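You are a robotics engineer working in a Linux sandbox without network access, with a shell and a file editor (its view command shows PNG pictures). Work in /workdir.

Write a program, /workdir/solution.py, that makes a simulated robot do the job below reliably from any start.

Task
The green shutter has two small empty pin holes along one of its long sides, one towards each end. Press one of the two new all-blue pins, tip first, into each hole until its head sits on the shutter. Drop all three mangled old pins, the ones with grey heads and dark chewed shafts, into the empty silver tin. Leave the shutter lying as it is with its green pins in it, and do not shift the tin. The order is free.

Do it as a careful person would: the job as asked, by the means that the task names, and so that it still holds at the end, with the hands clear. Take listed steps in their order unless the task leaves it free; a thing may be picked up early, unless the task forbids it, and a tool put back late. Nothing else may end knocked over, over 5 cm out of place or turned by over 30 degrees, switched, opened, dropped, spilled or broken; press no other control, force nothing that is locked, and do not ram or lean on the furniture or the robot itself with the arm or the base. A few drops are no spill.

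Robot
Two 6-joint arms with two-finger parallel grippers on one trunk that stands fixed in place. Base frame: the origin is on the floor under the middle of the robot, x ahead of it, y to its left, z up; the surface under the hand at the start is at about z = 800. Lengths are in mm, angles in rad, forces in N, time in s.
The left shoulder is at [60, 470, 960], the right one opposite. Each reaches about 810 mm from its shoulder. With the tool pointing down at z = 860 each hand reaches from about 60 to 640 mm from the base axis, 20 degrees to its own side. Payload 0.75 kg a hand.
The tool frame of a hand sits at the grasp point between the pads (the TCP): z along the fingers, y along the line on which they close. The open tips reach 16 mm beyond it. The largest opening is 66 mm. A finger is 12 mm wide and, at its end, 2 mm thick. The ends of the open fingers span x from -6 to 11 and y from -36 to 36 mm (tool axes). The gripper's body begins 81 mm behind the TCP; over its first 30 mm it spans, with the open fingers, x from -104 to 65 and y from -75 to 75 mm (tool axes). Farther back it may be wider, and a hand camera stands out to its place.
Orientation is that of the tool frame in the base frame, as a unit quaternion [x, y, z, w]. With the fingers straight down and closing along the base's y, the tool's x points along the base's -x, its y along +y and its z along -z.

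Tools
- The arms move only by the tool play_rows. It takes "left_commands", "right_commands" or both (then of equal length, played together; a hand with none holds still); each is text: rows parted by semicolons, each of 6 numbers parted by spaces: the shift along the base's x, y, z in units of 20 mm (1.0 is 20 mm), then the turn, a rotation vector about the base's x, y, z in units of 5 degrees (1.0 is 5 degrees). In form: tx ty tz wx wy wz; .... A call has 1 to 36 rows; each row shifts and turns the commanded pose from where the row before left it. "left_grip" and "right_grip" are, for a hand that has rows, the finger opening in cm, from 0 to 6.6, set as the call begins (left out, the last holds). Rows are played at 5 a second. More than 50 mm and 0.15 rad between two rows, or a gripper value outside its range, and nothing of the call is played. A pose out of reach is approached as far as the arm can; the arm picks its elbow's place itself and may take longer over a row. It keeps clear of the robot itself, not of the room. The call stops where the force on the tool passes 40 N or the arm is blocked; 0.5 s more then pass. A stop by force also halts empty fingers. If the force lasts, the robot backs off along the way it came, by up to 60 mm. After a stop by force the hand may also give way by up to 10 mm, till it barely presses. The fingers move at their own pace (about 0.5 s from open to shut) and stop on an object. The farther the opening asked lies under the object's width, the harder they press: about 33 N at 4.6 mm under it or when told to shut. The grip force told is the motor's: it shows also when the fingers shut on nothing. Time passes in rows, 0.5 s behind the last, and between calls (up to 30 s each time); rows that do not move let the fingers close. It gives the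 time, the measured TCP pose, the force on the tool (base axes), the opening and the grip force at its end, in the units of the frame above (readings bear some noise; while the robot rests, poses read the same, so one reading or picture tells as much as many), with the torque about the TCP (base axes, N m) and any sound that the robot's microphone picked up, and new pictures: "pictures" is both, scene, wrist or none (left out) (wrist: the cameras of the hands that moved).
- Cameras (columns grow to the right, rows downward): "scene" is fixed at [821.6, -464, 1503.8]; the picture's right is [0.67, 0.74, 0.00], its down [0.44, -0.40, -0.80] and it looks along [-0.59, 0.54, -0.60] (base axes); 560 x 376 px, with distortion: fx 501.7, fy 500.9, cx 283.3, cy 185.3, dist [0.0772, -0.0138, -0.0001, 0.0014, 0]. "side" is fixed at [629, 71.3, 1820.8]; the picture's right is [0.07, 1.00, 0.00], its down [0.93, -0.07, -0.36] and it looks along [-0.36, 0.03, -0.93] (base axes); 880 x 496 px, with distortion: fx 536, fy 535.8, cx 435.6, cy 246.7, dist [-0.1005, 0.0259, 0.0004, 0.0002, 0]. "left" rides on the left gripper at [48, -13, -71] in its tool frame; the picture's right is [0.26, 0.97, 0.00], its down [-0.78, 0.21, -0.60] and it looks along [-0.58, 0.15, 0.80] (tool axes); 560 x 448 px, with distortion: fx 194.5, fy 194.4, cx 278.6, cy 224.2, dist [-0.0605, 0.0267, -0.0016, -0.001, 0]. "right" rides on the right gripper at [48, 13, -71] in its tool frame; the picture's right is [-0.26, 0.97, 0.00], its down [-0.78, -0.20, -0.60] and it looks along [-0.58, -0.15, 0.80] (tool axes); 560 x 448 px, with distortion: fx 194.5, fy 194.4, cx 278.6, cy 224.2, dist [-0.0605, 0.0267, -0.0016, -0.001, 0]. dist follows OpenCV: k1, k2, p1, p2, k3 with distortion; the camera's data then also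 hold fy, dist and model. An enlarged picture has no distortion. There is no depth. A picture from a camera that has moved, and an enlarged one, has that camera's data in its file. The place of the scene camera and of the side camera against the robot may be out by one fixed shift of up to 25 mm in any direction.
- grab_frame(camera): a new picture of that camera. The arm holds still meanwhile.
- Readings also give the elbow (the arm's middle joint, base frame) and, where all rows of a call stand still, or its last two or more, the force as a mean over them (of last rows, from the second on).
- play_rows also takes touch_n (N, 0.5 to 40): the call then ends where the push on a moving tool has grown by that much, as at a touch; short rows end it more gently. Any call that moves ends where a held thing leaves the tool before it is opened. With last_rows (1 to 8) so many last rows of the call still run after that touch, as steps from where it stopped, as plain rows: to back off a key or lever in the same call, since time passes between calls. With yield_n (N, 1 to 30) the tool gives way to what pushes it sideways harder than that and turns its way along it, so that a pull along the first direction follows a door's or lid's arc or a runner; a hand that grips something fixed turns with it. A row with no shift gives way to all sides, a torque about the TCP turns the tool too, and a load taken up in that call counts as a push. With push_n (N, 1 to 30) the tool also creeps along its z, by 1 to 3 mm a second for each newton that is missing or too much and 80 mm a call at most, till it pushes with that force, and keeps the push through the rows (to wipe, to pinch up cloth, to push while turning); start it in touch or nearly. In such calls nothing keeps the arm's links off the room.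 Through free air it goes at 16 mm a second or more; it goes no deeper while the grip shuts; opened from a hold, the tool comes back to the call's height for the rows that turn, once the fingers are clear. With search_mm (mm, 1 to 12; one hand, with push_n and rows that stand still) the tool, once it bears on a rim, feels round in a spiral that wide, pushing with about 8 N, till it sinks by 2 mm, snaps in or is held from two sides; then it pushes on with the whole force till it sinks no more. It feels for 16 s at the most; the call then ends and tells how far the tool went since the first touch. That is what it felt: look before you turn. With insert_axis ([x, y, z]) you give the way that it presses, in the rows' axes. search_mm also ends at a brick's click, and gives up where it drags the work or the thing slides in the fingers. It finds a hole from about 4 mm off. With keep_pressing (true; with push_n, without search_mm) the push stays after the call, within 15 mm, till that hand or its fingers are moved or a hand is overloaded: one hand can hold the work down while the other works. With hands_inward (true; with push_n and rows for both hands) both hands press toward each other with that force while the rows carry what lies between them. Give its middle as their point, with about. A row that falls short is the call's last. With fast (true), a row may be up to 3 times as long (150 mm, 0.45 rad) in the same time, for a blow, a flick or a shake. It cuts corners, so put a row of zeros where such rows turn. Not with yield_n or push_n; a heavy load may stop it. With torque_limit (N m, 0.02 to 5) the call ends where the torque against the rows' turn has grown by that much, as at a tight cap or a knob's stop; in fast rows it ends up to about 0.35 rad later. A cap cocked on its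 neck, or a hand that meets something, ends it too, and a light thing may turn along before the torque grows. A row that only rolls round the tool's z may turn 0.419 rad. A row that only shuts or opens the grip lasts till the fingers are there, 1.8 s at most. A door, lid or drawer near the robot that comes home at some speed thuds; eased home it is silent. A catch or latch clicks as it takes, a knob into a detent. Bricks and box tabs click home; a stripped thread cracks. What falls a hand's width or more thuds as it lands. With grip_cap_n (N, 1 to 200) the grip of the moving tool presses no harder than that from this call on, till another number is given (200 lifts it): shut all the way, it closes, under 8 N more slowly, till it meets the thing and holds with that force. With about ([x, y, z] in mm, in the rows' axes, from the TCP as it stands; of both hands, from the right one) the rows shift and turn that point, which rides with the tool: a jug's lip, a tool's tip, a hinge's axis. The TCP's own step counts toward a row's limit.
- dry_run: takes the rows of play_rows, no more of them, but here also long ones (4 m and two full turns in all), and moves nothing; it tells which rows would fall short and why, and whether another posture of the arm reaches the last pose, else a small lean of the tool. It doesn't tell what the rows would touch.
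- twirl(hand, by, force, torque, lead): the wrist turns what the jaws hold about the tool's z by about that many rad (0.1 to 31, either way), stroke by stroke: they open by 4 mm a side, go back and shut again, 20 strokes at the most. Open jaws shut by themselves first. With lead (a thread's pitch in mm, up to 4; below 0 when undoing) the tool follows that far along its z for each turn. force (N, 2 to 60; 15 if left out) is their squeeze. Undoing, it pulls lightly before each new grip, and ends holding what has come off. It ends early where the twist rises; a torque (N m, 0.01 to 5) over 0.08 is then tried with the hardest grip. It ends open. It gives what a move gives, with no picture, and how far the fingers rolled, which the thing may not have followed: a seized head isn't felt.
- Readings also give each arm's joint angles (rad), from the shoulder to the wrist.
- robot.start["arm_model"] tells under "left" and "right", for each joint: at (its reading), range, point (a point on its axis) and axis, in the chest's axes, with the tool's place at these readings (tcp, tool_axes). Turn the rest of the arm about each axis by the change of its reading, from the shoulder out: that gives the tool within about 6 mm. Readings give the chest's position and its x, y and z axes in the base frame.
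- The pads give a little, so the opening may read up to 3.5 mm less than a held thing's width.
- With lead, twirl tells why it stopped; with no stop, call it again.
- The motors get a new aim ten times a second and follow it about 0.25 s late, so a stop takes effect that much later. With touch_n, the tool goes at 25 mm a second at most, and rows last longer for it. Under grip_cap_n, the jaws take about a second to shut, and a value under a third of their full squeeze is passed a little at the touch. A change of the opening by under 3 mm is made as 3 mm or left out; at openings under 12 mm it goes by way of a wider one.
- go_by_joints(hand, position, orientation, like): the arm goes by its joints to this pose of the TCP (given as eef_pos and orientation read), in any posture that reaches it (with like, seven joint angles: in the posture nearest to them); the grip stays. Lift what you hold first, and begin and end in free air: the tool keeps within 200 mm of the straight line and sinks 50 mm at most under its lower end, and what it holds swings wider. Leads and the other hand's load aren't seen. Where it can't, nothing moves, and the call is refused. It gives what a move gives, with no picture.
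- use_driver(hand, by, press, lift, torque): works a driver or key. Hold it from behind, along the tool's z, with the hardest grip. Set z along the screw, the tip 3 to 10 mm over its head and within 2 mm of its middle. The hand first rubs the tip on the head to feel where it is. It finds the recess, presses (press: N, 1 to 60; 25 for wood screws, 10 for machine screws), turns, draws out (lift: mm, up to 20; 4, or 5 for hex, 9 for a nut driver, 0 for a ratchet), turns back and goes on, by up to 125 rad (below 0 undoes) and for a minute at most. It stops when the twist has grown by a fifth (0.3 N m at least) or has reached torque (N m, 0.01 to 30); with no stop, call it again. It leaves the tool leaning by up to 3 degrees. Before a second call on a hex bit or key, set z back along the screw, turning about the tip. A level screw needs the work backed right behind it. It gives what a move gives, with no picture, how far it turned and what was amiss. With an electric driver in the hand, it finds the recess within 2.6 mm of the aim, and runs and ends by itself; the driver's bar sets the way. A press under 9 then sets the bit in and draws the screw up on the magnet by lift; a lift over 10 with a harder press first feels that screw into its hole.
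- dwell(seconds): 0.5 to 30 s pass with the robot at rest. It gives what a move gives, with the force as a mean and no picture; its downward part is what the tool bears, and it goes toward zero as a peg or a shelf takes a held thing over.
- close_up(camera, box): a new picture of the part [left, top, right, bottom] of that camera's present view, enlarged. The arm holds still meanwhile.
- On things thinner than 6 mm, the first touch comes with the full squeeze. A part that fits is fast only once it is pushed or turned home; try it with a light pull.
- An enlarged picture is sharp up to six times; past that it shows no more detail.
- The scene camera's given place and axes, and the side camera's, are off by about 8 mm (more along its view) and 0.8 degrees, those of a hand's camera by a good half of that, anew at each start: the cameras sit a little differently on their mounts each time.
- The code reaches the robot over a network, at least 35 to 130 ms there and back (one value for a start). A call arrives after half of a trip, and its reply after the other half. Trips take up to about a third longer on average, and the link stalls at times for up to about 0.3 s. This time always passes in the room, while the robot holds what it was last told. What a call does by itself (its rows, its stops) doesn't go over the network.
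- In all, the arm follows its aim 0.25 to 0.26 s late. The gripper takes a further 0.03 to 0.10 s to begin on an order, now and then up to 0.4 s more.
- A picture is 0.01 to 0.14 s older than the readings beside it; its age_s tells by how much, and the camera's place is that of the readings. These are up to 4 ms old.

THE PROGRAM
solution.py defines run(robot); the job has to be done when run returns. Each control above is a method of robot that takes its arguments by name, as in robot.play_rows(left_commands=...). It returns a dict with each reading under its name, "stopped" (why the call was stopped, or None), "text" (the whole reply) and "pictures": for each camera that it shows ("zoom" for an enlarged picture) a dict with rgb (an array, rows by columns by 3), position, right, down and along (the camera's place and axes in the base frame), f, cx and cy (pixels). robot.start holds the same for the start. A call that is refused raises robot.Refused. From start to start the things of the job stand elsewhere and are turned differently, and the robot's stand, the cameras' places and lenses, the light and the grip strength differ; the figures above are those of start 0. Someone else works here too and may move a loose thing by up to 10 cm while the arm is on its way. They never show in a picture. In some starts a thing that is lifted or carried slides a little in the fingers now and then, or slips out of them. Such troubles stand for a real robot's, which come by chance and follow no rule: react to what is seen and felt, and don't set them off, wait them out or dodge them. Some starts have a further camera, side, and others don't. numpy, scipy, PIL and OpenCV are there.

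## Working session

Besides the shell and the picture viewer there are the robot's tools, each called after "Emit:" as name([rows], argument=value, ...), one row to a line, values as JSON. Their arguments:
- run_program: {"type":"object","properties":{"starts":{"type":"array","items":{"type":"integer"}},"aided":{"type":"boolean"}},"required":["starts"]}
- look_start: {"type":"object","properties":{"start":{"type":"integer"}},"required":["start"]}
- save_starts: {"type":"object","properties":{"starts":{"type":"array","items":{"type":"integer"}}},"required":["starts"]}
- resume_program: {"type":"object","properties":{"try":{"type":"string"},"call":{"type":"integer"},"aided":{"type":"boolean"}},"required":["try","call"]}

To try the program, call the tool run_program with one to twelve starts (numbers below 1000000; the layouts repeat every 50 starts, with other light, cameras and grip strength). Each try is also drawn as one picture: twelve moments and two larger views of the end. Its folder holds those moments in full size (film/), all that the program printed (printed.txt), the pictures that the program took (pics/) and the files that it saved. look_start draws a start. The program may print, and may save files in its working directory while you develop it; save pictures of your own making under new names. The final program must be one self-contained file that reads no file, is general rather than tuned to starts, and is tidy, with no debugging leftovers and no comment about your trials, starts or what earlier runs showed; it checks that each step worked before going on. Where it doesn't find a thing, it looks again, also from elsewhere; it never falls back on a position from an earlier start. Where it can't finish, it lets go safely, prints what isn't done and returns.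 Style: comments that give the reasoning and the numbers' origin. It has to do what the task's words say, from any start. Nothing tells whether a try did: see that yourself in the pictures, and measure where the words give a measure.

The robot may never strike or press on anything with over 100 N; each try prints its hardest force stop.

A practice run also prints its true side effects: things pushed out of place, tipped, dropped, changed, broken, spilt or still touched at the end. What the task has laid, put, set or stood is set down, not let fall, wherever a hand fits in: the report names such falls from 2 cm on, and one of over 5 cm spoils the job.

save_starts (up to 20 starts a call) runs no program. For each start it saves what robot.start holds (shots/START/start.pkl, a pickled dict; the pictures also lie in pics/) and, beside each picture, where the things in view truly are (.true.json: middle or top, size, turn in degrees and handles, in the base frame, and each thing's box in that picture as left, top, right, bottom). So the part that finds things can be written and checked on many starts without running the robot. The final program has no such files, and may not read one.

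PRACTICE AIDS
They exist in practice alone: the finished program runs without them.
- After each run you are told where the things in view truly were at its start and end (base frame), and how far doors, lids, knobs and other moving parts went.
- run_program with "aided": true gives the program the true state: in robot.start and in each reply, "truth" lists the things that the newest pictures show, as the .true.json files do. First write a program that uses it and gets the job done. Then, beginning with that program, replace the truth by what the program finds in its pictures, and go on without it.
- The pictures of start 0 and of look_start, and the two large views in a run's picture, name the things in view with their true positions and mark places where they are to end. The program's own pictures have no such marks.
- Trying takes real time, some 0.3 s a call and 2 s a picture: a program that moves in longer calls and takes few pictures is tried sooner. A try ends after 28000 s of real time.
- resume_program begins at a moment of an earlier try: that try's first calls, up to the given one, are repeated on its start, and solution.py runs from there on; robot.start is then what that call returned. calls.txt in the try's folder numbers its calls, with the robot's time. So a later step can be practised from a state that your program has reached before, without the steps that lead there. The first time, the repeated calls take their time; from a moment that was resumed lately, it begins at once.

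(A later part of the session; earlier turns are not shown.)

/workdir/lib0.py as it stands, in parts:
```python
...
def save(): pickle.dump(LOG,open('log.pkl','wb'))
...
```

```bash
cd /workdir && sed -n 900,1375p solution.py
```

```text
    for before, y in stations:
        target = np.array([room.edge(y) - before, y, TABLE if before > 0 else SHUTTER_TOP - 30])
        distances = [d for d in (330, 270) if arm.reaches((arm.place_to_see(target, DOWN, d), DOWN))]
        if not distances:
            continue
        hover(arm, room, target, DOWN, distances[0])
        for view in wide_views(arm):
            room.note_tin(*find_tin(view, view.position, 260))
            for floor in (TABLE, SHUTTER_TOP):
                room.note_pins(find_pins(view, view.position, 300, floor))


def locate_tin(arm, room, R, distance):
    """Measure the tin afresh, with the tool turned as R. True if it stood where it was thought to."""
    hover(arm, room, room.tin, R, distance)
    view = arm.look_at(room.tin, 100)
    centre, score = find_tin(view, room.tin, 170)
    rim = fit_tin(view, centre) if score > 0.2 else None
    if rim is None or abs(rim[2] - TIN_TOP) > 25:
        room.tin_score = 0
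        survey(arm, room, [(110, room.tin[1] + aside * arm.side) for aside in (70, -70)])
        if not room.tin_score:
            raise Setback("tin not seen")
        return False
    moved, room.tin = np.linalg.norm(rim - room.tin), rim
    return moved < 20


def check_hold(arm):
    """The shaft reads about 6.5 mm; empty fingers read 0, and the head over 12."""
    if not 2.5 < arm.gap < 10:
        raise Setback("no pin's shaft in the fingers")


def touch_down(arm, floor):
    """Set the fingertips on a flat top and take the pressure off again, as a finger that bears
    on it would stick and drag the hand. Friction keeps the arm down till the force reads about -8 N."""
    if not arm.feel_down(FINGERTIP, floor - 25):
        raise Setback("nothing under the fingers")
    height = arm.p[2]
    for rise in (5, 2.5, 2.5, 2.5, 2.5):
        arm.step(rise * Z)
        if arm.force[2] < -2 or arm.p[2] > height + 0.3:
            return


def let_go(arm, opening, away):
    arm.grasp = arm.pin = None
    arm.grip(opening)
    arm.step(60 * away, pace=9)


def pick(grasp, pin, room):
    """Take a pin off the flat. It may have been moved, so it is looked at on the way down till
    two pictures agree."""
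    arm = grasp.arm
    for distance in (200, 150, 150, 150):
        hover(arm, room, pin.middle, grasp.pose(pin)[1], distance)
        view = arm.look_at(pin.middle, 0.55 * distance)
        seen = [other for other in find_pins(view, pin.middle, 160, pin.floor, least=0.3)
                if other.new == pin.new and room.may_lie(other)]
        room.pins.remove(pin)
        if not seen:
            raise Setback("pin not there")
        nearest = min(seen, key=lambda other: np.linalg.norm(other.middle - pin.middle))
        was, pin = pin, replace(fit_pin(view, nearest), tries=pin.tries)
        room.pins = [other for other in room.pins if np.linalg.norm(level(other.middle - pin.middle)) > 20] + [pin]
        shift = np.linalg.norm(level(pin.middle - was.middle))
        if (shift > 25 or pin.way @ was.way < 0.95) and not grasp.possible(pin, room):
            raise Setback("pin has moved")
        if distance < 200 and shift < 10:
            break
    p, R = grasp.pose(pin)
    arm.step(p + 32 * Z - arm.aim_p, rotvec(R @ arm.aim_R.T), pace=12, grip=OPENING + 10 * abs(grasp.yaw))
    arm.step(-16 * Z, pace=6)
    arm.settle(level(p) + arm.p[2] * Z, R, within=3, tries=2)
    touch_down(arm, pin.floor)
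    room.pins.remove(pin)
    arm.grasp, arm.pin = grasp.squared(), pin
    arm.grip(0)
    arm.step(55 * Z, pace=8)
    check_hold(arm)


def lay(arm, place, room):
    """Set the held pin down. One that has turned in the fingers turns back on the flat."""
    p, R = arm.grasp.pose(place)
    arm.travel(p + 60 * Z, R, room)
    arm.step(-25 * Z, pace=8)
    touch_down(arm, place.floor)
    let_go(arm, OPENING, Z)
    room.pins.append(place)


def drop_in_tin(arm, room):
    """Hang the held pin into the tin and open the fingers."""
    for distance in TIN_SIGHT + np.array([0, 0, 30, 30]):
        plan = plan_drop(arm.grasp, room)
        if plan is None:
            raise Setback("tin out of reach")
        _, offset, R = plan
        if locate_tin(arm, room, R, distance):
            break
    else:
        raise Setback("tin not seen twice in one place")
    p = room.tin + offset
    arm.step(p + 35 * Z - arm.p, pace=10)
    arm.settle(p + 30 * Z, R, within=4, tries=2)
    arm.step(p - arm.p, pace=6)
    check_hold(arm)
    let_go(arm, 26, Z)      # wide enough for the head to pass


class Insertion:
    """Sets the held new pin into a hole.

    The pin's end is blunt and has 0.4 mm of play, while the joints stick and slip by about
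    1 mm. So the pin comes down leaning, with the low edge of its end dipping into the hole,
    and a roll of the wrist, the finest move there is, draws it on to the hole's far wall and
    stands it up. It leans against the pads, since it would pivot between them the other way.
    """

    LEAN = 15 * DEG
    SHORT = 1.3         # how far before the hole's centre the tip comes down

    def __init__(self, arm, room):
        self.arm, self.room = arm, room
        self.tip = PAD + (PIN_LENGTH - GRASP_FROM_HEAD) * arm.grasp.axis()
        self.creep = 0.0    # how far ahead of its aim the tip comes to bear; learnt on the way
        self.hole = room.holes[self.arm.name]
        # The hand comes in aslant from the shutter's end, as near 45 degrees as the arm can follow.
        for angle in (45, 55, 35, 65, 75):
            self.ahead = compass(-self.arm.side * angle * DEG)
            self.sweep = -self.arm.side * np.cross(Z, self.ahead)    # towards the shutter's edge
            poses = [self.pose(height * Z, lean) for height in (-25, 55) for lean in (0, self.LEAN)]
            if self.arm.reaches(*poses):
                break
        self.axes = np.array([self.sweep, self.ahead, Z])

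    def pose(self, offset, lean):
        """The tool's pose with the tip at an offset from the hole and the pin's top leaning
        the way of the sweep."""
        axis = unit(self.tip - PAD)
        R = leaning(-self.ahead, np.arctan2(axis[2], axis[0]) - np.pi / 2)
        R = turn(np.cross(R @ axis, -Z)) @ R
        R = turn(R[:, 2] * -lean / (np.cross(R[:, 2], R @ axis) @ self.sweep)) @ R
        return self.hole + offset - R @ self.tip, R

    def offset(self):
        """The tip's place from the hole's centre: along the sweep, ahead and up."""
        return self.axes @ (self.arm.point(self.tip) - self.hole)

    def moves_tip(self, row):
        """How a small row moves the tip: along the sweep, ahead and up."""
        return self.axes @ (row[:3] + np.cross(row[3:], self.arm.R @ self.tip))

    def shoulder_row(self):
        """1 mm down by the shoulder alone, so that the other joints stay stuck where they are."""
        row = self.arm.jacobian()[:, 1]
        return row / -self.moves_tip(row)[2]

    def roll_row(self):
        """1 mm along the sweep by the wrist's roll alone."""
        row = np.r_[0, 0, 0, self.arm.R[:, 2]]
        return row / self.moves_tip(row)[0]

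    def landing(self):
        """Where along the sweep the tip would come down from here, and how far ahead of the
        hole's centre the roll would then take it."""
        at = self.offset()
        at += max(at[2] - 1, 0) * self.moves_tip(self.shoulder_row())
        return at[0], at[1] - at[0] * self.moves_tip(self.roll_row())[1]

    def see_tip(self):
        tip = find_tip(self.arm.look_at(self.arm.point(self.tip), 20), self.tip)
        if tip is None:
            raise Setback("pin askew in the fingers")
        return tip

    def take_tip(self, tip):
        """Go on with this tip, unless the pin has slid or turned so far that the hand would
        meet the shutter or leave its reach."""
        self.tip, free = tip, tip - PAD
        if not (24 < np.linalg.norm(free) < 56 and 22 * DEG < np.arctan2(free[2], free[0]) < 62 * DEG):
            raise Setback("pin askew in the fingers")

    def approach(self):
        """Come over the hole, and see how the pin has stood the carrying. The camera sees the tip
        30 degrees under the level and nothing under 52; the first station puts the hole midway,
        as the readings' tilt may differ by 7 degrees from that in the last posture."""
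        arm = self.arm
        for offset, radius in (([0, -12, 35], 35), ([-30, -50, 45], 60), ([30, -70, 70], 90)):
            pose = self.pose(offset @ self.axes, 0)
            arm.travel(*pose, self.room)
            arm.settle(*pose, within=6, tries=1)
            check_hold(arm)
            found = measure_hole(arm, self.hole, radius)
            found = found and measure_hole(arm, found[0], 18)
            if found:
                self.hole = arm.set_level(*found)
                self.take_tip(self.see_tip())
                return
        raise Setback("hole not seen")

    def stand_beside(self):
        """Stand the tip on the shutter 11 mm from the hole, where the frame is still flat."""
        arm, offset = self.arm, 20 * Z - 11 * self.sweep
        p, R = self.pose(offset, 0)
        arm.step(p - arm.p, rotvec(R @ arm.R.T), pace=8)
        self.see_hole(25)
        p, R = self.pose(offset, 0)
        arm.settle(level(p) + arm.p[2] * Z, R, within=2, tries=2)
        arm.step((12 - self.offset()[2]) * Z, pace=4)
        if not arm.feel_down(self.tip, self.hole[2] - 16, self.shoulder_row()):
            raise Setback("nothing under the tip")

    def gauge(self):
        """A tip that stands beside the hole lies in the plane that the hole's outline gives, which
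        fixes its distance from the camera on the hole's own scale. Returns by how much that has
        corrected the tip."""
        arm = self.arm
        for _ in range(3):
            self.stand_beside()
            found = measure_hole(arm, self.hole, 20)
            if found:
                break
            self.lift(self.offset()[2] + 5)
        else:
            raise Setback("hole not seen")
        self.hole = arm.set_level(*found)
        # The end's middle stays about 0.3 mm up, as the pin is never quite upright.
        plane, up = (self.hole + 0.3 * Z - arm.p) @ arm.R - arm.eye, arm.R[2]
        self.lift(self.offset()[2] + 5)
        sight, was = self.see_tip() - arm.eye, self.tip
        self.take_tip(arm.eye + sight * (plane @ up) / (sight @ up))
        return np.linalg.norm(self.tip - was)

    def lift(self, height):
        """Raise the tip by the shoulder alone. In a straight lift the lighter joints would go
        first and drag the shutter, which slides under some 7 N."""
        for _ in range(16):
            if self.offset()[2] > height:
                return
            self.arm.play([-2 * self.shoulder_row()] * 2 + [np.zeros(6)])

    def see_hole(self, radius=12):
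        found = measure_hole(self.arm, self.hole, radius)
        if found:
            self.hole = found[0]

    def aim(self, bias):
        """Hang the leaning pin some 4 mm over where it is to come down."""
        arm = self.arm
        p, R = self.pose(-self.SHORT * self.sweep + max(self.offset()[2], 6) * Z, self.LEAN)
        arm.step(p - arm.p, rotvec(R @ arm.R.T), pace=5)
        self.see_hole()
        for _ in range(20):
            (along, ahead), height = self.landing(), self.offset()[2]
            error = np.array([along + self.SHORT, ahead - bias])
            if abs(error[0]) < 1 and abs(error[1]) < 0.45 and height < 6:
                return
            sink = min(height - 4, 4) if abs(height - 4) > 1.5 else 0
            arm.step(-np.r_[0.8 * error, sink] @ self.axes)

    def land(self, bias):
        """Set the pin on the hole's rim so that the sweep will pass `bias` ahead of the centre.
        A landing costs the shutter nothing, so it is repeated till the picture shows a good one.
        It ends by height: a push big enough to be felt would make the pin stick on the rim."""
        for last in (False, False, False, True):
            self.aim(bias - self.creep)
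            self.arm.feel_down(self.tip, self.hole[2] + 2.2, self.shoulder_row())
            self.arm.feel_down(self.tip, self.hole[2] + 0.7, self.shoulder_row() / 2)
            self.see_hole()
            along, ahead = self.landing()
            self.creep += 0.5 * np.clip(ahead - bias, -1.5, 1.5)
            if last or self.offset()[2] < -1.5 or (abs(ahead - bias) < 0.7 and -3.5 < along < 0.3):
                return
            self.lift(3)

    def attempt(self, bias):
        """One try at the hole. True if the pin went in."""
        arm = self.arm
        self.land(bias)
        # Aimed 2 mm past the centre, the soft joints hold the tip on the far wall with about 3 N.
        arm.play([(self.roll_row() * (2 - self.offset()[0]) + self.shoulder_row()) / 8] * 8 + [np.zeros(6)])
        upright = rotvec(self.pose(0 * Z, 0)[1] @ arm.R.T)
        shift = (np.eye(3) - turn(upright)) @ arm.R @ self.tip - 1.5 * self.sweep - 5 * Z
        arm.play([np.r_[shift, upright] / 8] * 8 + [np.zeros(6)])
        arm.feel_down(self.tip, self.hole[2] - 23)
        return self.offset()[2] < -7    # on the top, pads and joints give by a few mm only

    def run(self):
        """Leaves the pin standing in the hole and the hand clear."""
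        self.approach()
        # The rim catches the pin in a band that lies 0.4 mm to the hand's side of the centre;
        # if that fails, the sweep goes to either side in steps of 0.7 mm, half the band's width.
        for bias in (-0.4, -0.4, -1.1, 0.3, -0.4, -1.7, 1.0):
            # A tip that was far off means that the pin stood askew on its edge.
            if self.gauge() > 4:
                self.gauge()
            if self.attempt(bias):
                self.arm.step(2 * Z)
                let_go(self.arm, OPENING, -self.arm.R[:, 2])
                return
            self.lift(6)
            check_hold(self.arm)
        raise Setback("pin would not go in")


def see_head(arm, room):
    """The head of the pin in this arm's hole, seen from 125 mm; None if there is none."""
    hole = room.holes[arm.name]
    arm.travel(arm.place_to_see(hole, DOWN, 220), DOWN, room, margin=PIN_LENGTH + 10)
    head = find_head(arm.look_at(hole, 45), hole)
    if head is not None:
        hover(arm, room, head, DOWN, 125)
        head = find_head(arm.look_at(head, 25), head - 3 * Z)
    return head


def press(arm, head):
    """Push a pin home with the shut fingertips, with up to 35 N; push fits take 30 N at most.
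    True if it was heard to snap in."""
    p = head - DOWN @ FINGERTIP
    arm.sounds = ""
    arm.step(p + 32 * Z - arm.p, pace=10, grip=0)
    arm.step(p + 14 * Z - arm.p, pace=6)
    arm.settle(level(p) + arm.p[2] * Z, DOWN, tries=3)
    arm.feel_down(FINGERTIP, SHUTTER_TOP - 20)
    for _ in range(30):
        snapped = "snap" in arm.sounds or "click" in arm.sounds
        if arm.force[2] > (24 if snapped else 33):     # clear of the 40 N that stop a move
            break
        arm.step(-3 * Z, pace=2)
    arm.step((arm.p[2] - arm.aim_p[2] + 50) * Z, pace=8)
    return snapped


# ---------------------------------------------------------------- the job

class Job:
    """Works in rounds: look for what is left, and deal with all that is found."""

    # Stations of a search as (distance before the shutter's edge, distance from its middle): the
    # strip where the pins lie; for a pin that has strayed, its other parts and the shutter's top.
    STRIP = [(95, 360), (95, 100)]
    WIDER = [(130, 560), (60, 240), (130, -20), (-40, 200), (-40, 500)]
    WIDEST = [(40, 640), (40, 440), (160, 300), (20, 60), (-140, 60), (-140, 420)]
    ROUNDS = (STRIP, STRIP, WIDER, STRIP, WIDEST, STRIP, WIDER, WIDEST, STRIP)
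    PATIENCE = 20   # setbacks, four to a pin

    def __init__(self, robot):
        self.arms = [Arm(robot, name) for name in ("left", "right")]
        self.room = Room([arm.chain.shoulder for arm in self.arms])
        self.arm = self.arms[0]     # the one at work
        self.dropped = self.setbacks = 0
        self.filled, self.seated = set(), set()     # holes, by the arms on their sides

    def use(self, arm):
        """Make an arm the one at work, with the other out of its way."""
        for self.arm in self.arms:
            if self.arm is not arm:
                park(self.arm, self.room)
        self.arm = arm
        return arm

    def guarded(self, step, *arguments):
        """Take a step; after a setback, get the hand free again."""
        for _ in range(4):
            try:
                return step(*arguments)
            except (Setback, ValueError) as setback:    # a fit with nothing to go on raises the latter
                print("Setback:", setback)
                self.setbacks += 1
                step, arguments = self.recover, ()

    def recover(self):
        """Lift the hand clear and lay down what it still holds, so that it can be taken anew.
        A pin that has slipped out is looked for right there."""
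        arm, room = self.arm, self.room
        arm.step(max(TIN_TOP + 70 - arm.p[2], 50) * Z, pace=8)
        if arm.pin and arm.gap > 1.5:
            places = (place for place in free_places(arm.pin, room) if arm.grasp.possible(place, room))
            lay(arm, next(places, arm.pin), room)
        elif arm.pin:
            arm.pin = arm.grasp = None
            x, y, _ = arm.point(PAD)
            survey(arm, room, [(room.edge(y) - x + back, y) for back in (40, -40)])

    def find_hole(self, arm):
        self.use(arm).grip(66)
        locate_hole(arm, self.room)

    def search(self, arm, stations):
        survey(self.use(arm), self.room, [(before, self.room.middle() + arm.side * y) for before, y in stations])

    def handle(self, pin, variant):
        """Finish with a pin, or else lay it where that can be done."""
        room = self.room
        finishers = [arm for arm in self.arms if not (pin.new and arm in self.filled)]
        grasps = grasps_for(pin, finishers, room)
        if not grasps:
            grasp, place = plan_relay(pin, self.arms, finishers, room)
            if grasp:
                self.use(grasp.arm)
                pick(grasp, pin, room)
                lay(grasp.arm, place, room)
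            return
        grasp = grasps[variant % len(grasps)]
        arm = self.use(grasp.arm)
        pick(grasp, pin, room)
        if pin.new:
            self.filled.add(arm)    # even if the pin gets lost: it may have dropped into the hole
            skew = arm.skew
            try:
                Insertion(arm, room).run()
            finally:
                arm.set_skew(skew)  # the tilt learnt there holds for that posture alone
        else:
            drop_in_tin(arm, room)
            self.dropped += 1

    def seat(self, arm):
        """Press home the pin in an arm's hole, or note that there is none."""
        for _ in range(2):
            head = see_head(self.use(arm), self.room)
            if head is None:
                self.filled.discard(arm)
                return
            if press(arm, head):
                self.seated.add(arm)
                return

    def seat_all(self):
        for arm in self.filled - self.seated:
            self.guarded(self.seat, arm)

    def work(self):
        """Returns when a fresh look finds nothing left to do, or when trying on is of no use."""
        room = self.room
        for count, stations in enumerate(self.ROUNDS):
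            self.seat_all()
            for arm in self.arms:
                if arm not in self.filled:
                    self.guarded(self.find_hole, arm)
            if len(room.holes) < 2:
                continue
            room.pins = []
            for arm in sorted(self.arms, key=lambda arm: arm.parked):
                self.guarded(self.search, arm, stations)
            if not self.undone():
                return
            while room.tin_score and any(pin.tries < 3 for pin in room.pins):
                if self.setbacks > self.PATIENCE:
                    return
                # The old pins go first, as they would be in the hand's way at the new ones.
                pin = min(room.pins, key=lambda pin: (pin.tries, pin.new, pin.middle[1] * -self.arm.side))
                pin.tries += 1
                self.guarded(self.handle, pin, (count + pin.tries - 1) // 2)
                if pin.new:
                    self.seat_all()

    def undone(self):
        left = max(3 - self.dropped, sum(not pin.new for pin in self.room.pins))
        return ([f"{left} of the old pins not known to be in the tin"] * (left > 0)
                + [f"the {arm.name} pin was not heard to snap in" if arm in self.filled
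                   else f"no pin in the {arm.name} hole" for arm in self.arms if arm not in self.seated])


def run(robot):
    job = Job(robot)
    job.work()
    for job.arm in job.arms:
        job.guarded(park, job.arm, job.room)
    for item in job.undone():
        print("Not done:", item)
```

```bash
cd /workdir && python3 - <<'E'
from PIL import Image
import glob,os
fs=sorted(glob.glob('runs/032_start44/film/*.png'))
im=Image.open(fs[-1]); print(im.size)
W,H=im.size
tiles=[]
for k in (3,4,6,7,9,11):
    im=Image.open(fs[k]).convert('RGB')
    cx,cy=int(W*0.447),int(H*0.56)
    r=int(W*0.075)
    tiles.append(im.crop((cx-r,cy-r,cx+r,cy+r)).resize((420,420),Image.LANCZOS))
out=Image.new('RGB',(1260,840))
for i,t in enumerate(tiles): out.paste(t,((i%3)*420,(i//3)*420))
out.save('chk44_film.png')
names=['081','125','165','439','440','442','443','445','446','448','449','451','452','456','457','459','460','462','463','465','466','468','469']
out=Image.new('RGB',(6*280,4*224))
from PIL import ImageDraw
for i,n in enumerate(names):
    t=Image.open(f'runs/032_start44/pics/{n}_zoom.png').convert('RGB').resize((280,224))
    ImageDraw.Draw(t).text((4,4),n,fill=(255,255,255))
    out.paste(t,((i%6)*280,(i//6)*224))
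out.save('chk44_pics.png')
E
```

```text
(640, 400)
```

View /workdir/chk44_film.png

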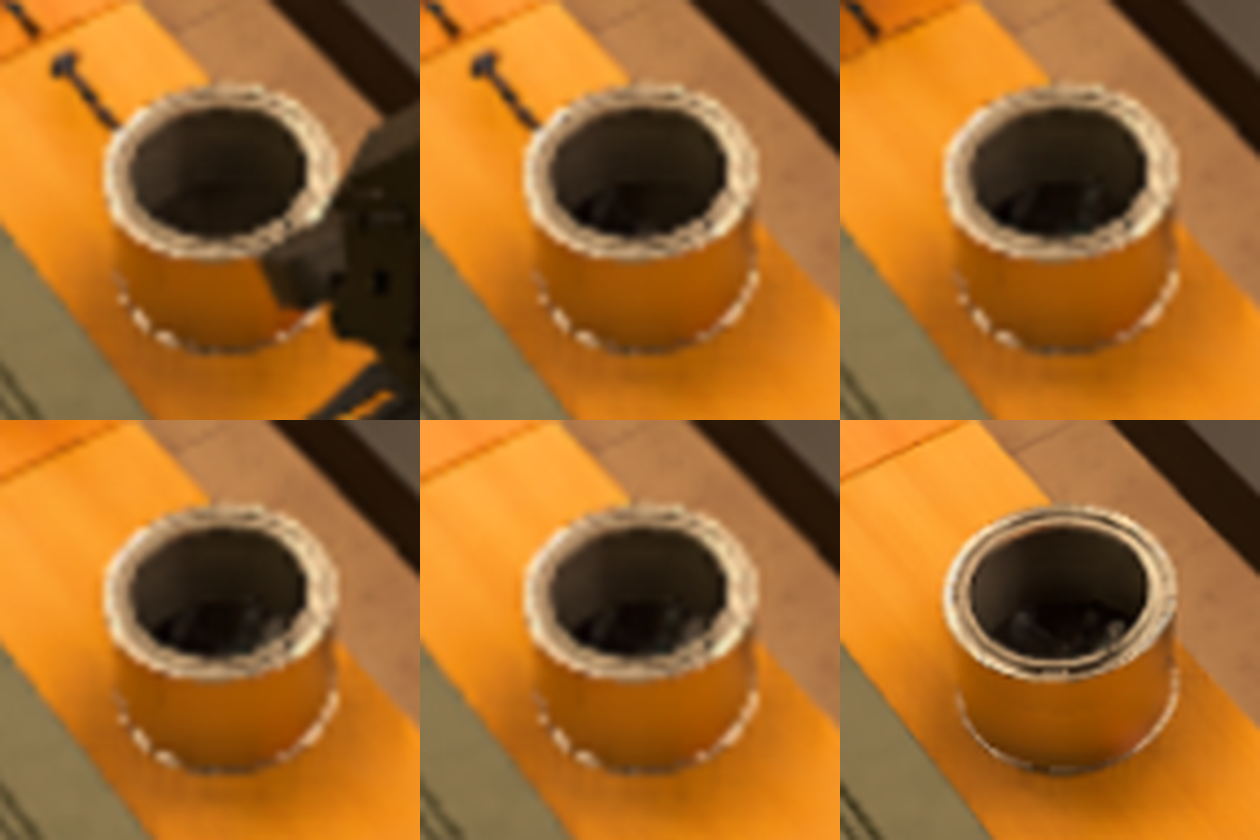

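View /workdir/chk44_pics.png

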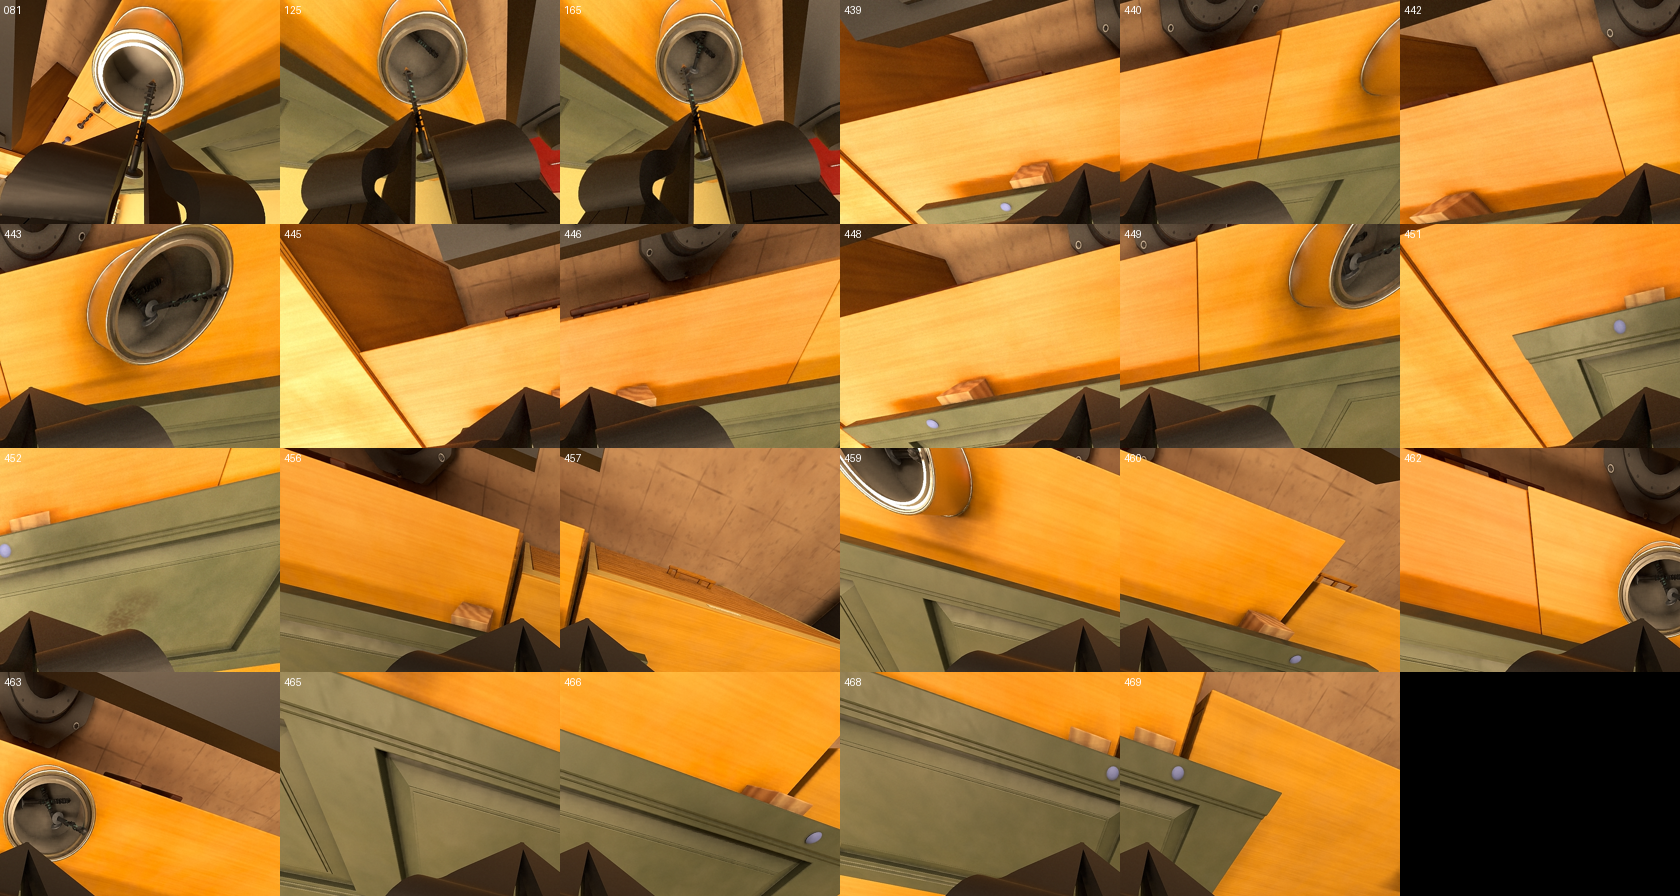

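```bash
cd /workdir && python3 - <<'E'
from PIL import Image
a=Image.open('runs/032_start44/pics/443_zoom.png').convert('RGB'); b=Image.open('runs/032_start44/pics/463_zoom.png').convert('RGB')
print(a.size,b.size)
W,H=a.size
out=Image.new('RGB',(1400,700))
out.paste(a.crop((int(W*.28),0,int(W*.28)+int(H*.72),int(H*.72))).resize((700,700),Image.LANCZOS),(0,0))
out.paste(b.crop((0,int(H*.38),int(H*.5),int(H*.88))).resize((700,700),Image.LANCZOS),(700,0))
out.save('chk44_tin.png')
E
sed -n 340,430p runs/032_start44/calls.txt | tr '\n' ';'; echo; grep -n "close_up" runs/032_start43/calls.txt | tr '\n' ';'; echo; grep -n "close_up" runs/032_start48/calls.txt | tr '\n' ';'
```

```text
(560, 445) (560, 445)
340 450.3 s play_rows;341 451.4 s play_rows;342 451.5 s close_up;343 453.8 s play_rows;344 456.2 s play_rows;345 457.3 s play_rows;346 458.5 s play_rows;347 459.6 s play_rows;348 460.8 s play_rows;349 461.9 s play_rows;350 463.1 s play_rows;351 464.2 s play_rows;352 465.4 s play_rows;353 466.6 s play_rows;354 467.5 s play_rows;355 469.1 s play_rows;356 471.2 s play_rows;357 476.4 s play_rows;358 476.4 s close_up;359 478.4 s play_rows;360 478.5 s close_up;361 480.1 s play_rows;362 481.0 s play_rows;363 481.9 s play_rows;364 482.9 s play_rows;365 484.0 s play_rows;366 485.2 s play_rows;367 486.5 s play_rows;368 487.7 s play_rows;369 488.8 s play_rows;370 490.0 s play_rows;371 491.3 s play_rows;372 492.4 s play_rows;373 493.6 s play_rows;374 494.7 s play_rows;375 495.9 s play_rows;376 497.0 s play_rows;377 498.2 s play_rows;378 499.3 s play_rows;379 500.5 s play_rows;380 501.6 s play_rows;381 502.8 s play_rows;382 503.9 s play_rows;383 505.1 s play_rows;384 506.2 s play_rows;385 508.8 s play_rows;386 512.1 s play_rows;387 512.2 s close_up;388 512.2 s close_up;389 516.5 s play_rows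;390 516.5 s close_up;391 516.5 s close_up;392 522.4 s play_rows;393 526.2 s play_rows;394 526.2 s close_up;395 526.3 s close_up;396 530.6 s play_rows;397 530.6 s close_up;398 530.7 s close_up;399 537.4 s play_rows;400 537.5 s close_up;401 537.5 s close_up;402 542.3 s play_rows;403 542.4 s close_up;404 542.4 s close_up;405 546.9 s play_rows;406 547.0 s close_up;407 547.0 s close_up;408 550.9 s play_rows;409 552.5 s play_rows;410 552.5 s close_up;411 552.6 s close_up;412 557.5 s play_rows;413 557.5 s close_up;414 557.5 s close_up;415 561.9 s play_rows;416 561.9 s close_up;417 562.0 s close_up;418 566.5 s play_rows;419 566.5 s close_up;420 566.6 s close_up;421 571.2 s play_rows;422 571.3 s close_up;423 571.4 s close_up;424 575.0 s play_rows;
4:4 12.1 s close_up;6:6 13.2 s close_up;8:8 14.9 s close_up;9:9 15.0 s close_up;11:11 17.8 s close_up;12:12 17.9 s close_up;16:16 26.0 s close_up;18:18 27.1 s close_up;20:20 28.8 s close_up;21:21 28.9 s close_up;23:23 32.5 s close_up;24:24 32.6 s close_up;26:26 35.9 s close_up;27:27 36.0 s close_up;30:30 43.9 s close_up;31:31 44.0 s close_up;33:33 48.5 s close_up;34:34 48.5 s close_up;36:36 54.6 s close_up;38:38 56.3 s close_up;62:62 88.5 s close_up;71:71 111.0 s close_up;74:74 115.7 s close_up;76:76 117.5 s close_up;100:100 153.0 s close_up;108:108 167.8 s close_up;110:110 169.6 s close_up;141:141 211.9 s close_up;142:142 212.0 s close_up;143:143 212.1 s close_up;145:145 213.8 s close_up;160:160 230.4 s close_up;168:168 238.8 s close_up;170:170 240.7 s close_up;183:183 253.4 s close_up;199:199 279.2 s close_up;201:201 281.3 s close_up;227:227 320.3 s close_up;229:229 322.1 s close_up;255:255 359.1 s close_up;256:256 359.2 s close_up;257:257 359.3 s close_up;259:259 360.8 s close_up;273:273 376.2 s close_up;282:282 386.1 s close_up;284:284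 387.9 s close_up;296:296 400.2 s close_up;313:313 426.6 s close_up;315:315 428.7 s close_up;343:343 470.4 s close_up;345:345 472.1 s close_up;370:370 508.5 s close_up;377:377 522.6 s close_up;378:378 522.7 s close_up;381:381 530.4 s close_up;382:382 530.5 s close_up;384:384 534.9 s close_up;385:385 535.0 s close_up;
4:4 11.9 s close_up;6:6 12.9 s close_up;8:8 14.6 s close_up;9:9 14.6 s close_up;11:11 17.2 s close_up;12:12 17.3 s close_up;16:16 24.8 s close_up;18:18 25.9 s close_up;20:20 27.6 s close_up;21:21 27.6 s close_up;23:23 31.2 s close_up;24:24 31.3 s close_up;26:26 34.5 s close_up;27:27 34.5 s close_up;30:30 41.7 s close_up;31:31 41.7 s close_up;33:33 46.1 s close_up;34:34 46.1 s close_up;36:36 52.3 s close_up;38:38 54.0 s close_up;61:61 83.7 s close_up;70:70 105.0 s close_up;73:73 109.8 s close_up;75:75 111.4 s close_up;95:95 141.9 s close_up;102:102 155.1 s close_up;104:104 157.0 s close_up;131:131 193.9 s close_up;132:132 194.0 s close_up;133:133 194.0 s close_up;135:135 195.7 s close_up;148:148 209.6 s close_up;155:155 216.5 s close_up;157:157 218.4 s close_up;169:169 229.5 s close_up;175:175 235.2 s close_up;188:188 247.7 s close_up;205:205 273.8 s close_up;207:207 275.9 s close_up;231:231 310.9 s close_up;233:233 312.6 s close_up;255:255 344.4 s close_up;256:256 344.4 s close_up;257:257 344.5 s close_up;259:259 346.1 s close_up;271:271 358.5 s close_up;280:280 367.8 s close_up;282:282 369.1 s close_up;302:302 391.3 s close_up;311:311 400.6 s close_up;313:313 402.4 s close_up;324:324 413.4 s close_up;340:340 438.1 s close_up;342:342 440.1 s close_up;369:369 478.9 s close_up;371:371 480.6 s close_up;393:393 513.0 s close_up;399:399 525.8 s close_up;400:400 525.9 s close_up;403:403 533.0 s close_up;404:404 533.0 s close_up;406:406 537.3 s close_up;407:407 537.3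 s close_up;
```

View /workdir/chk44_tin.png

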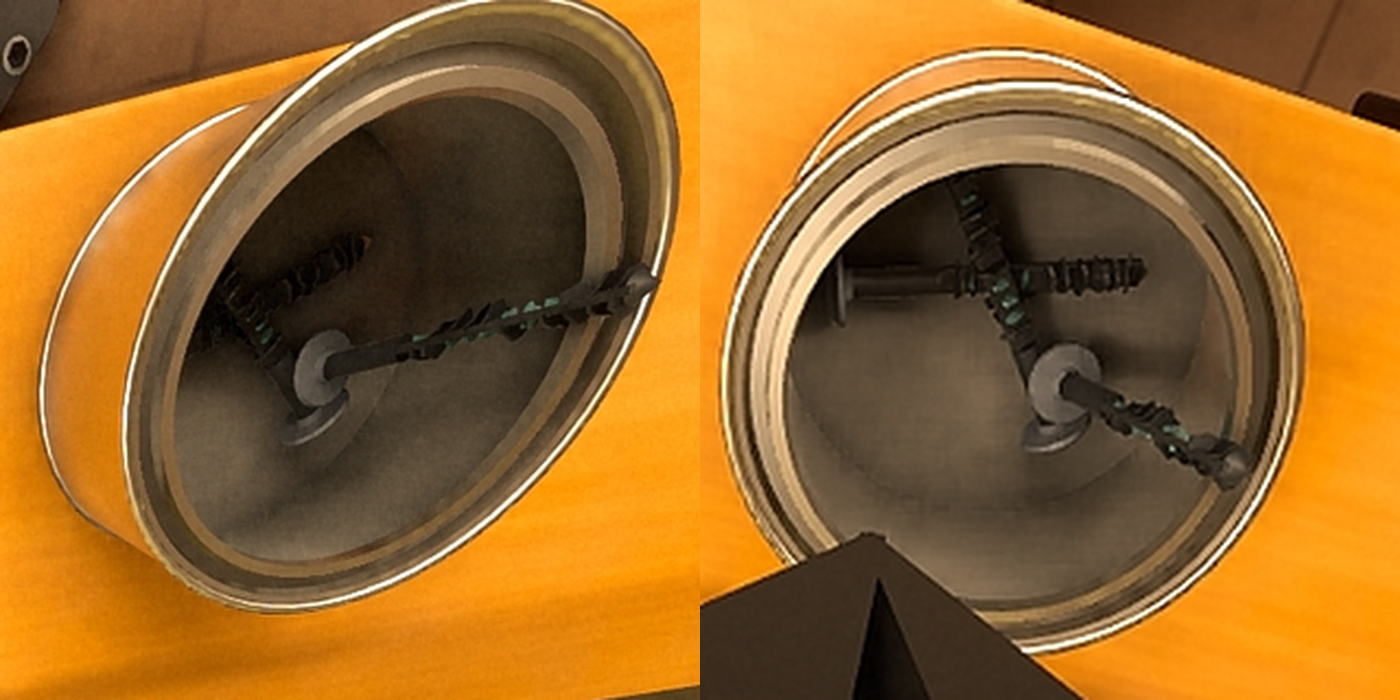

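View /workdir/runs/032_start43/film.png

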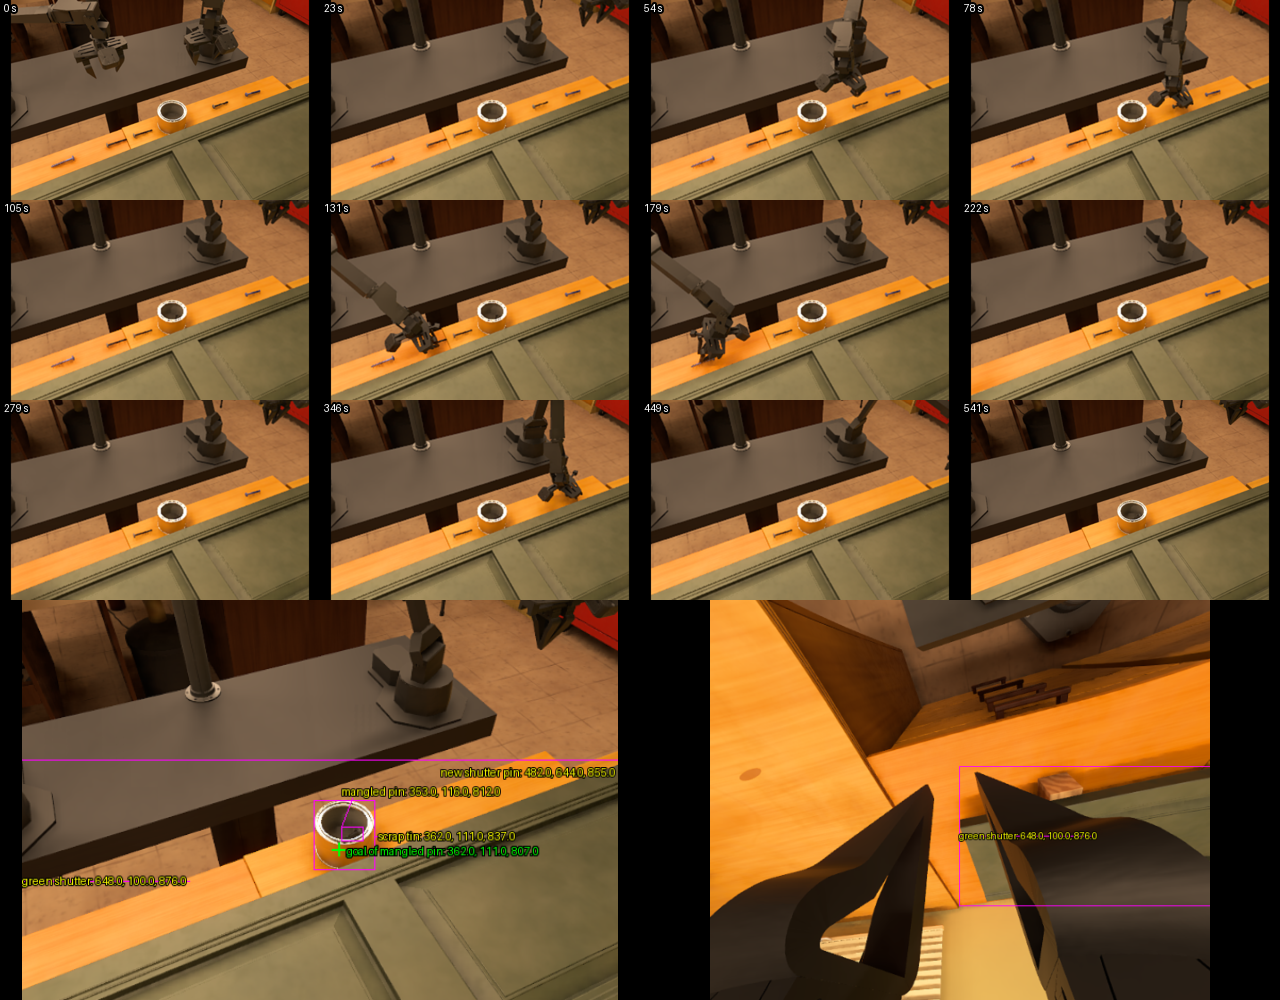

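View /workdir/runs/032_start48/film.png

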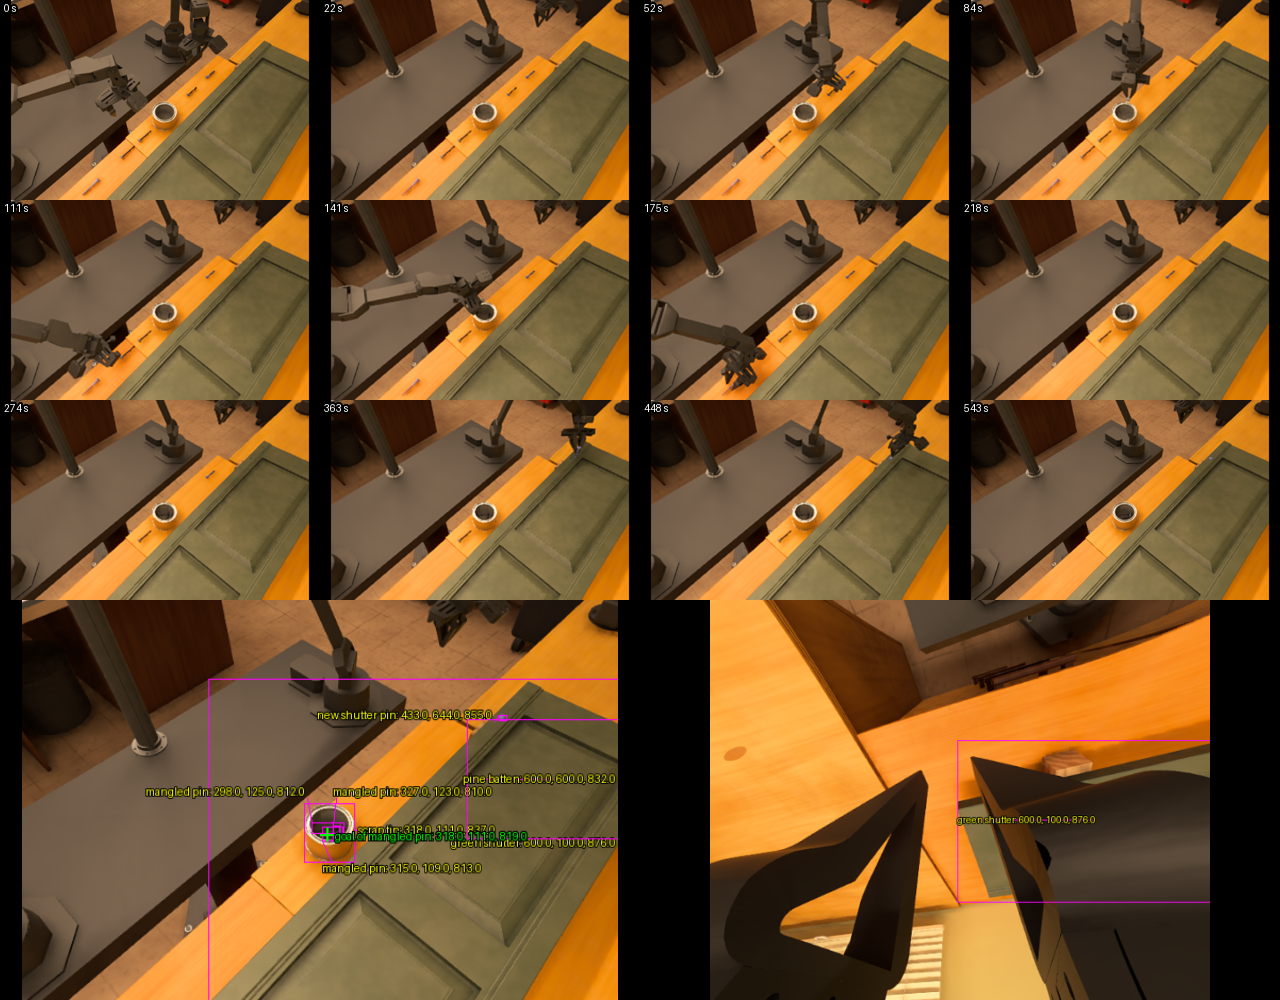

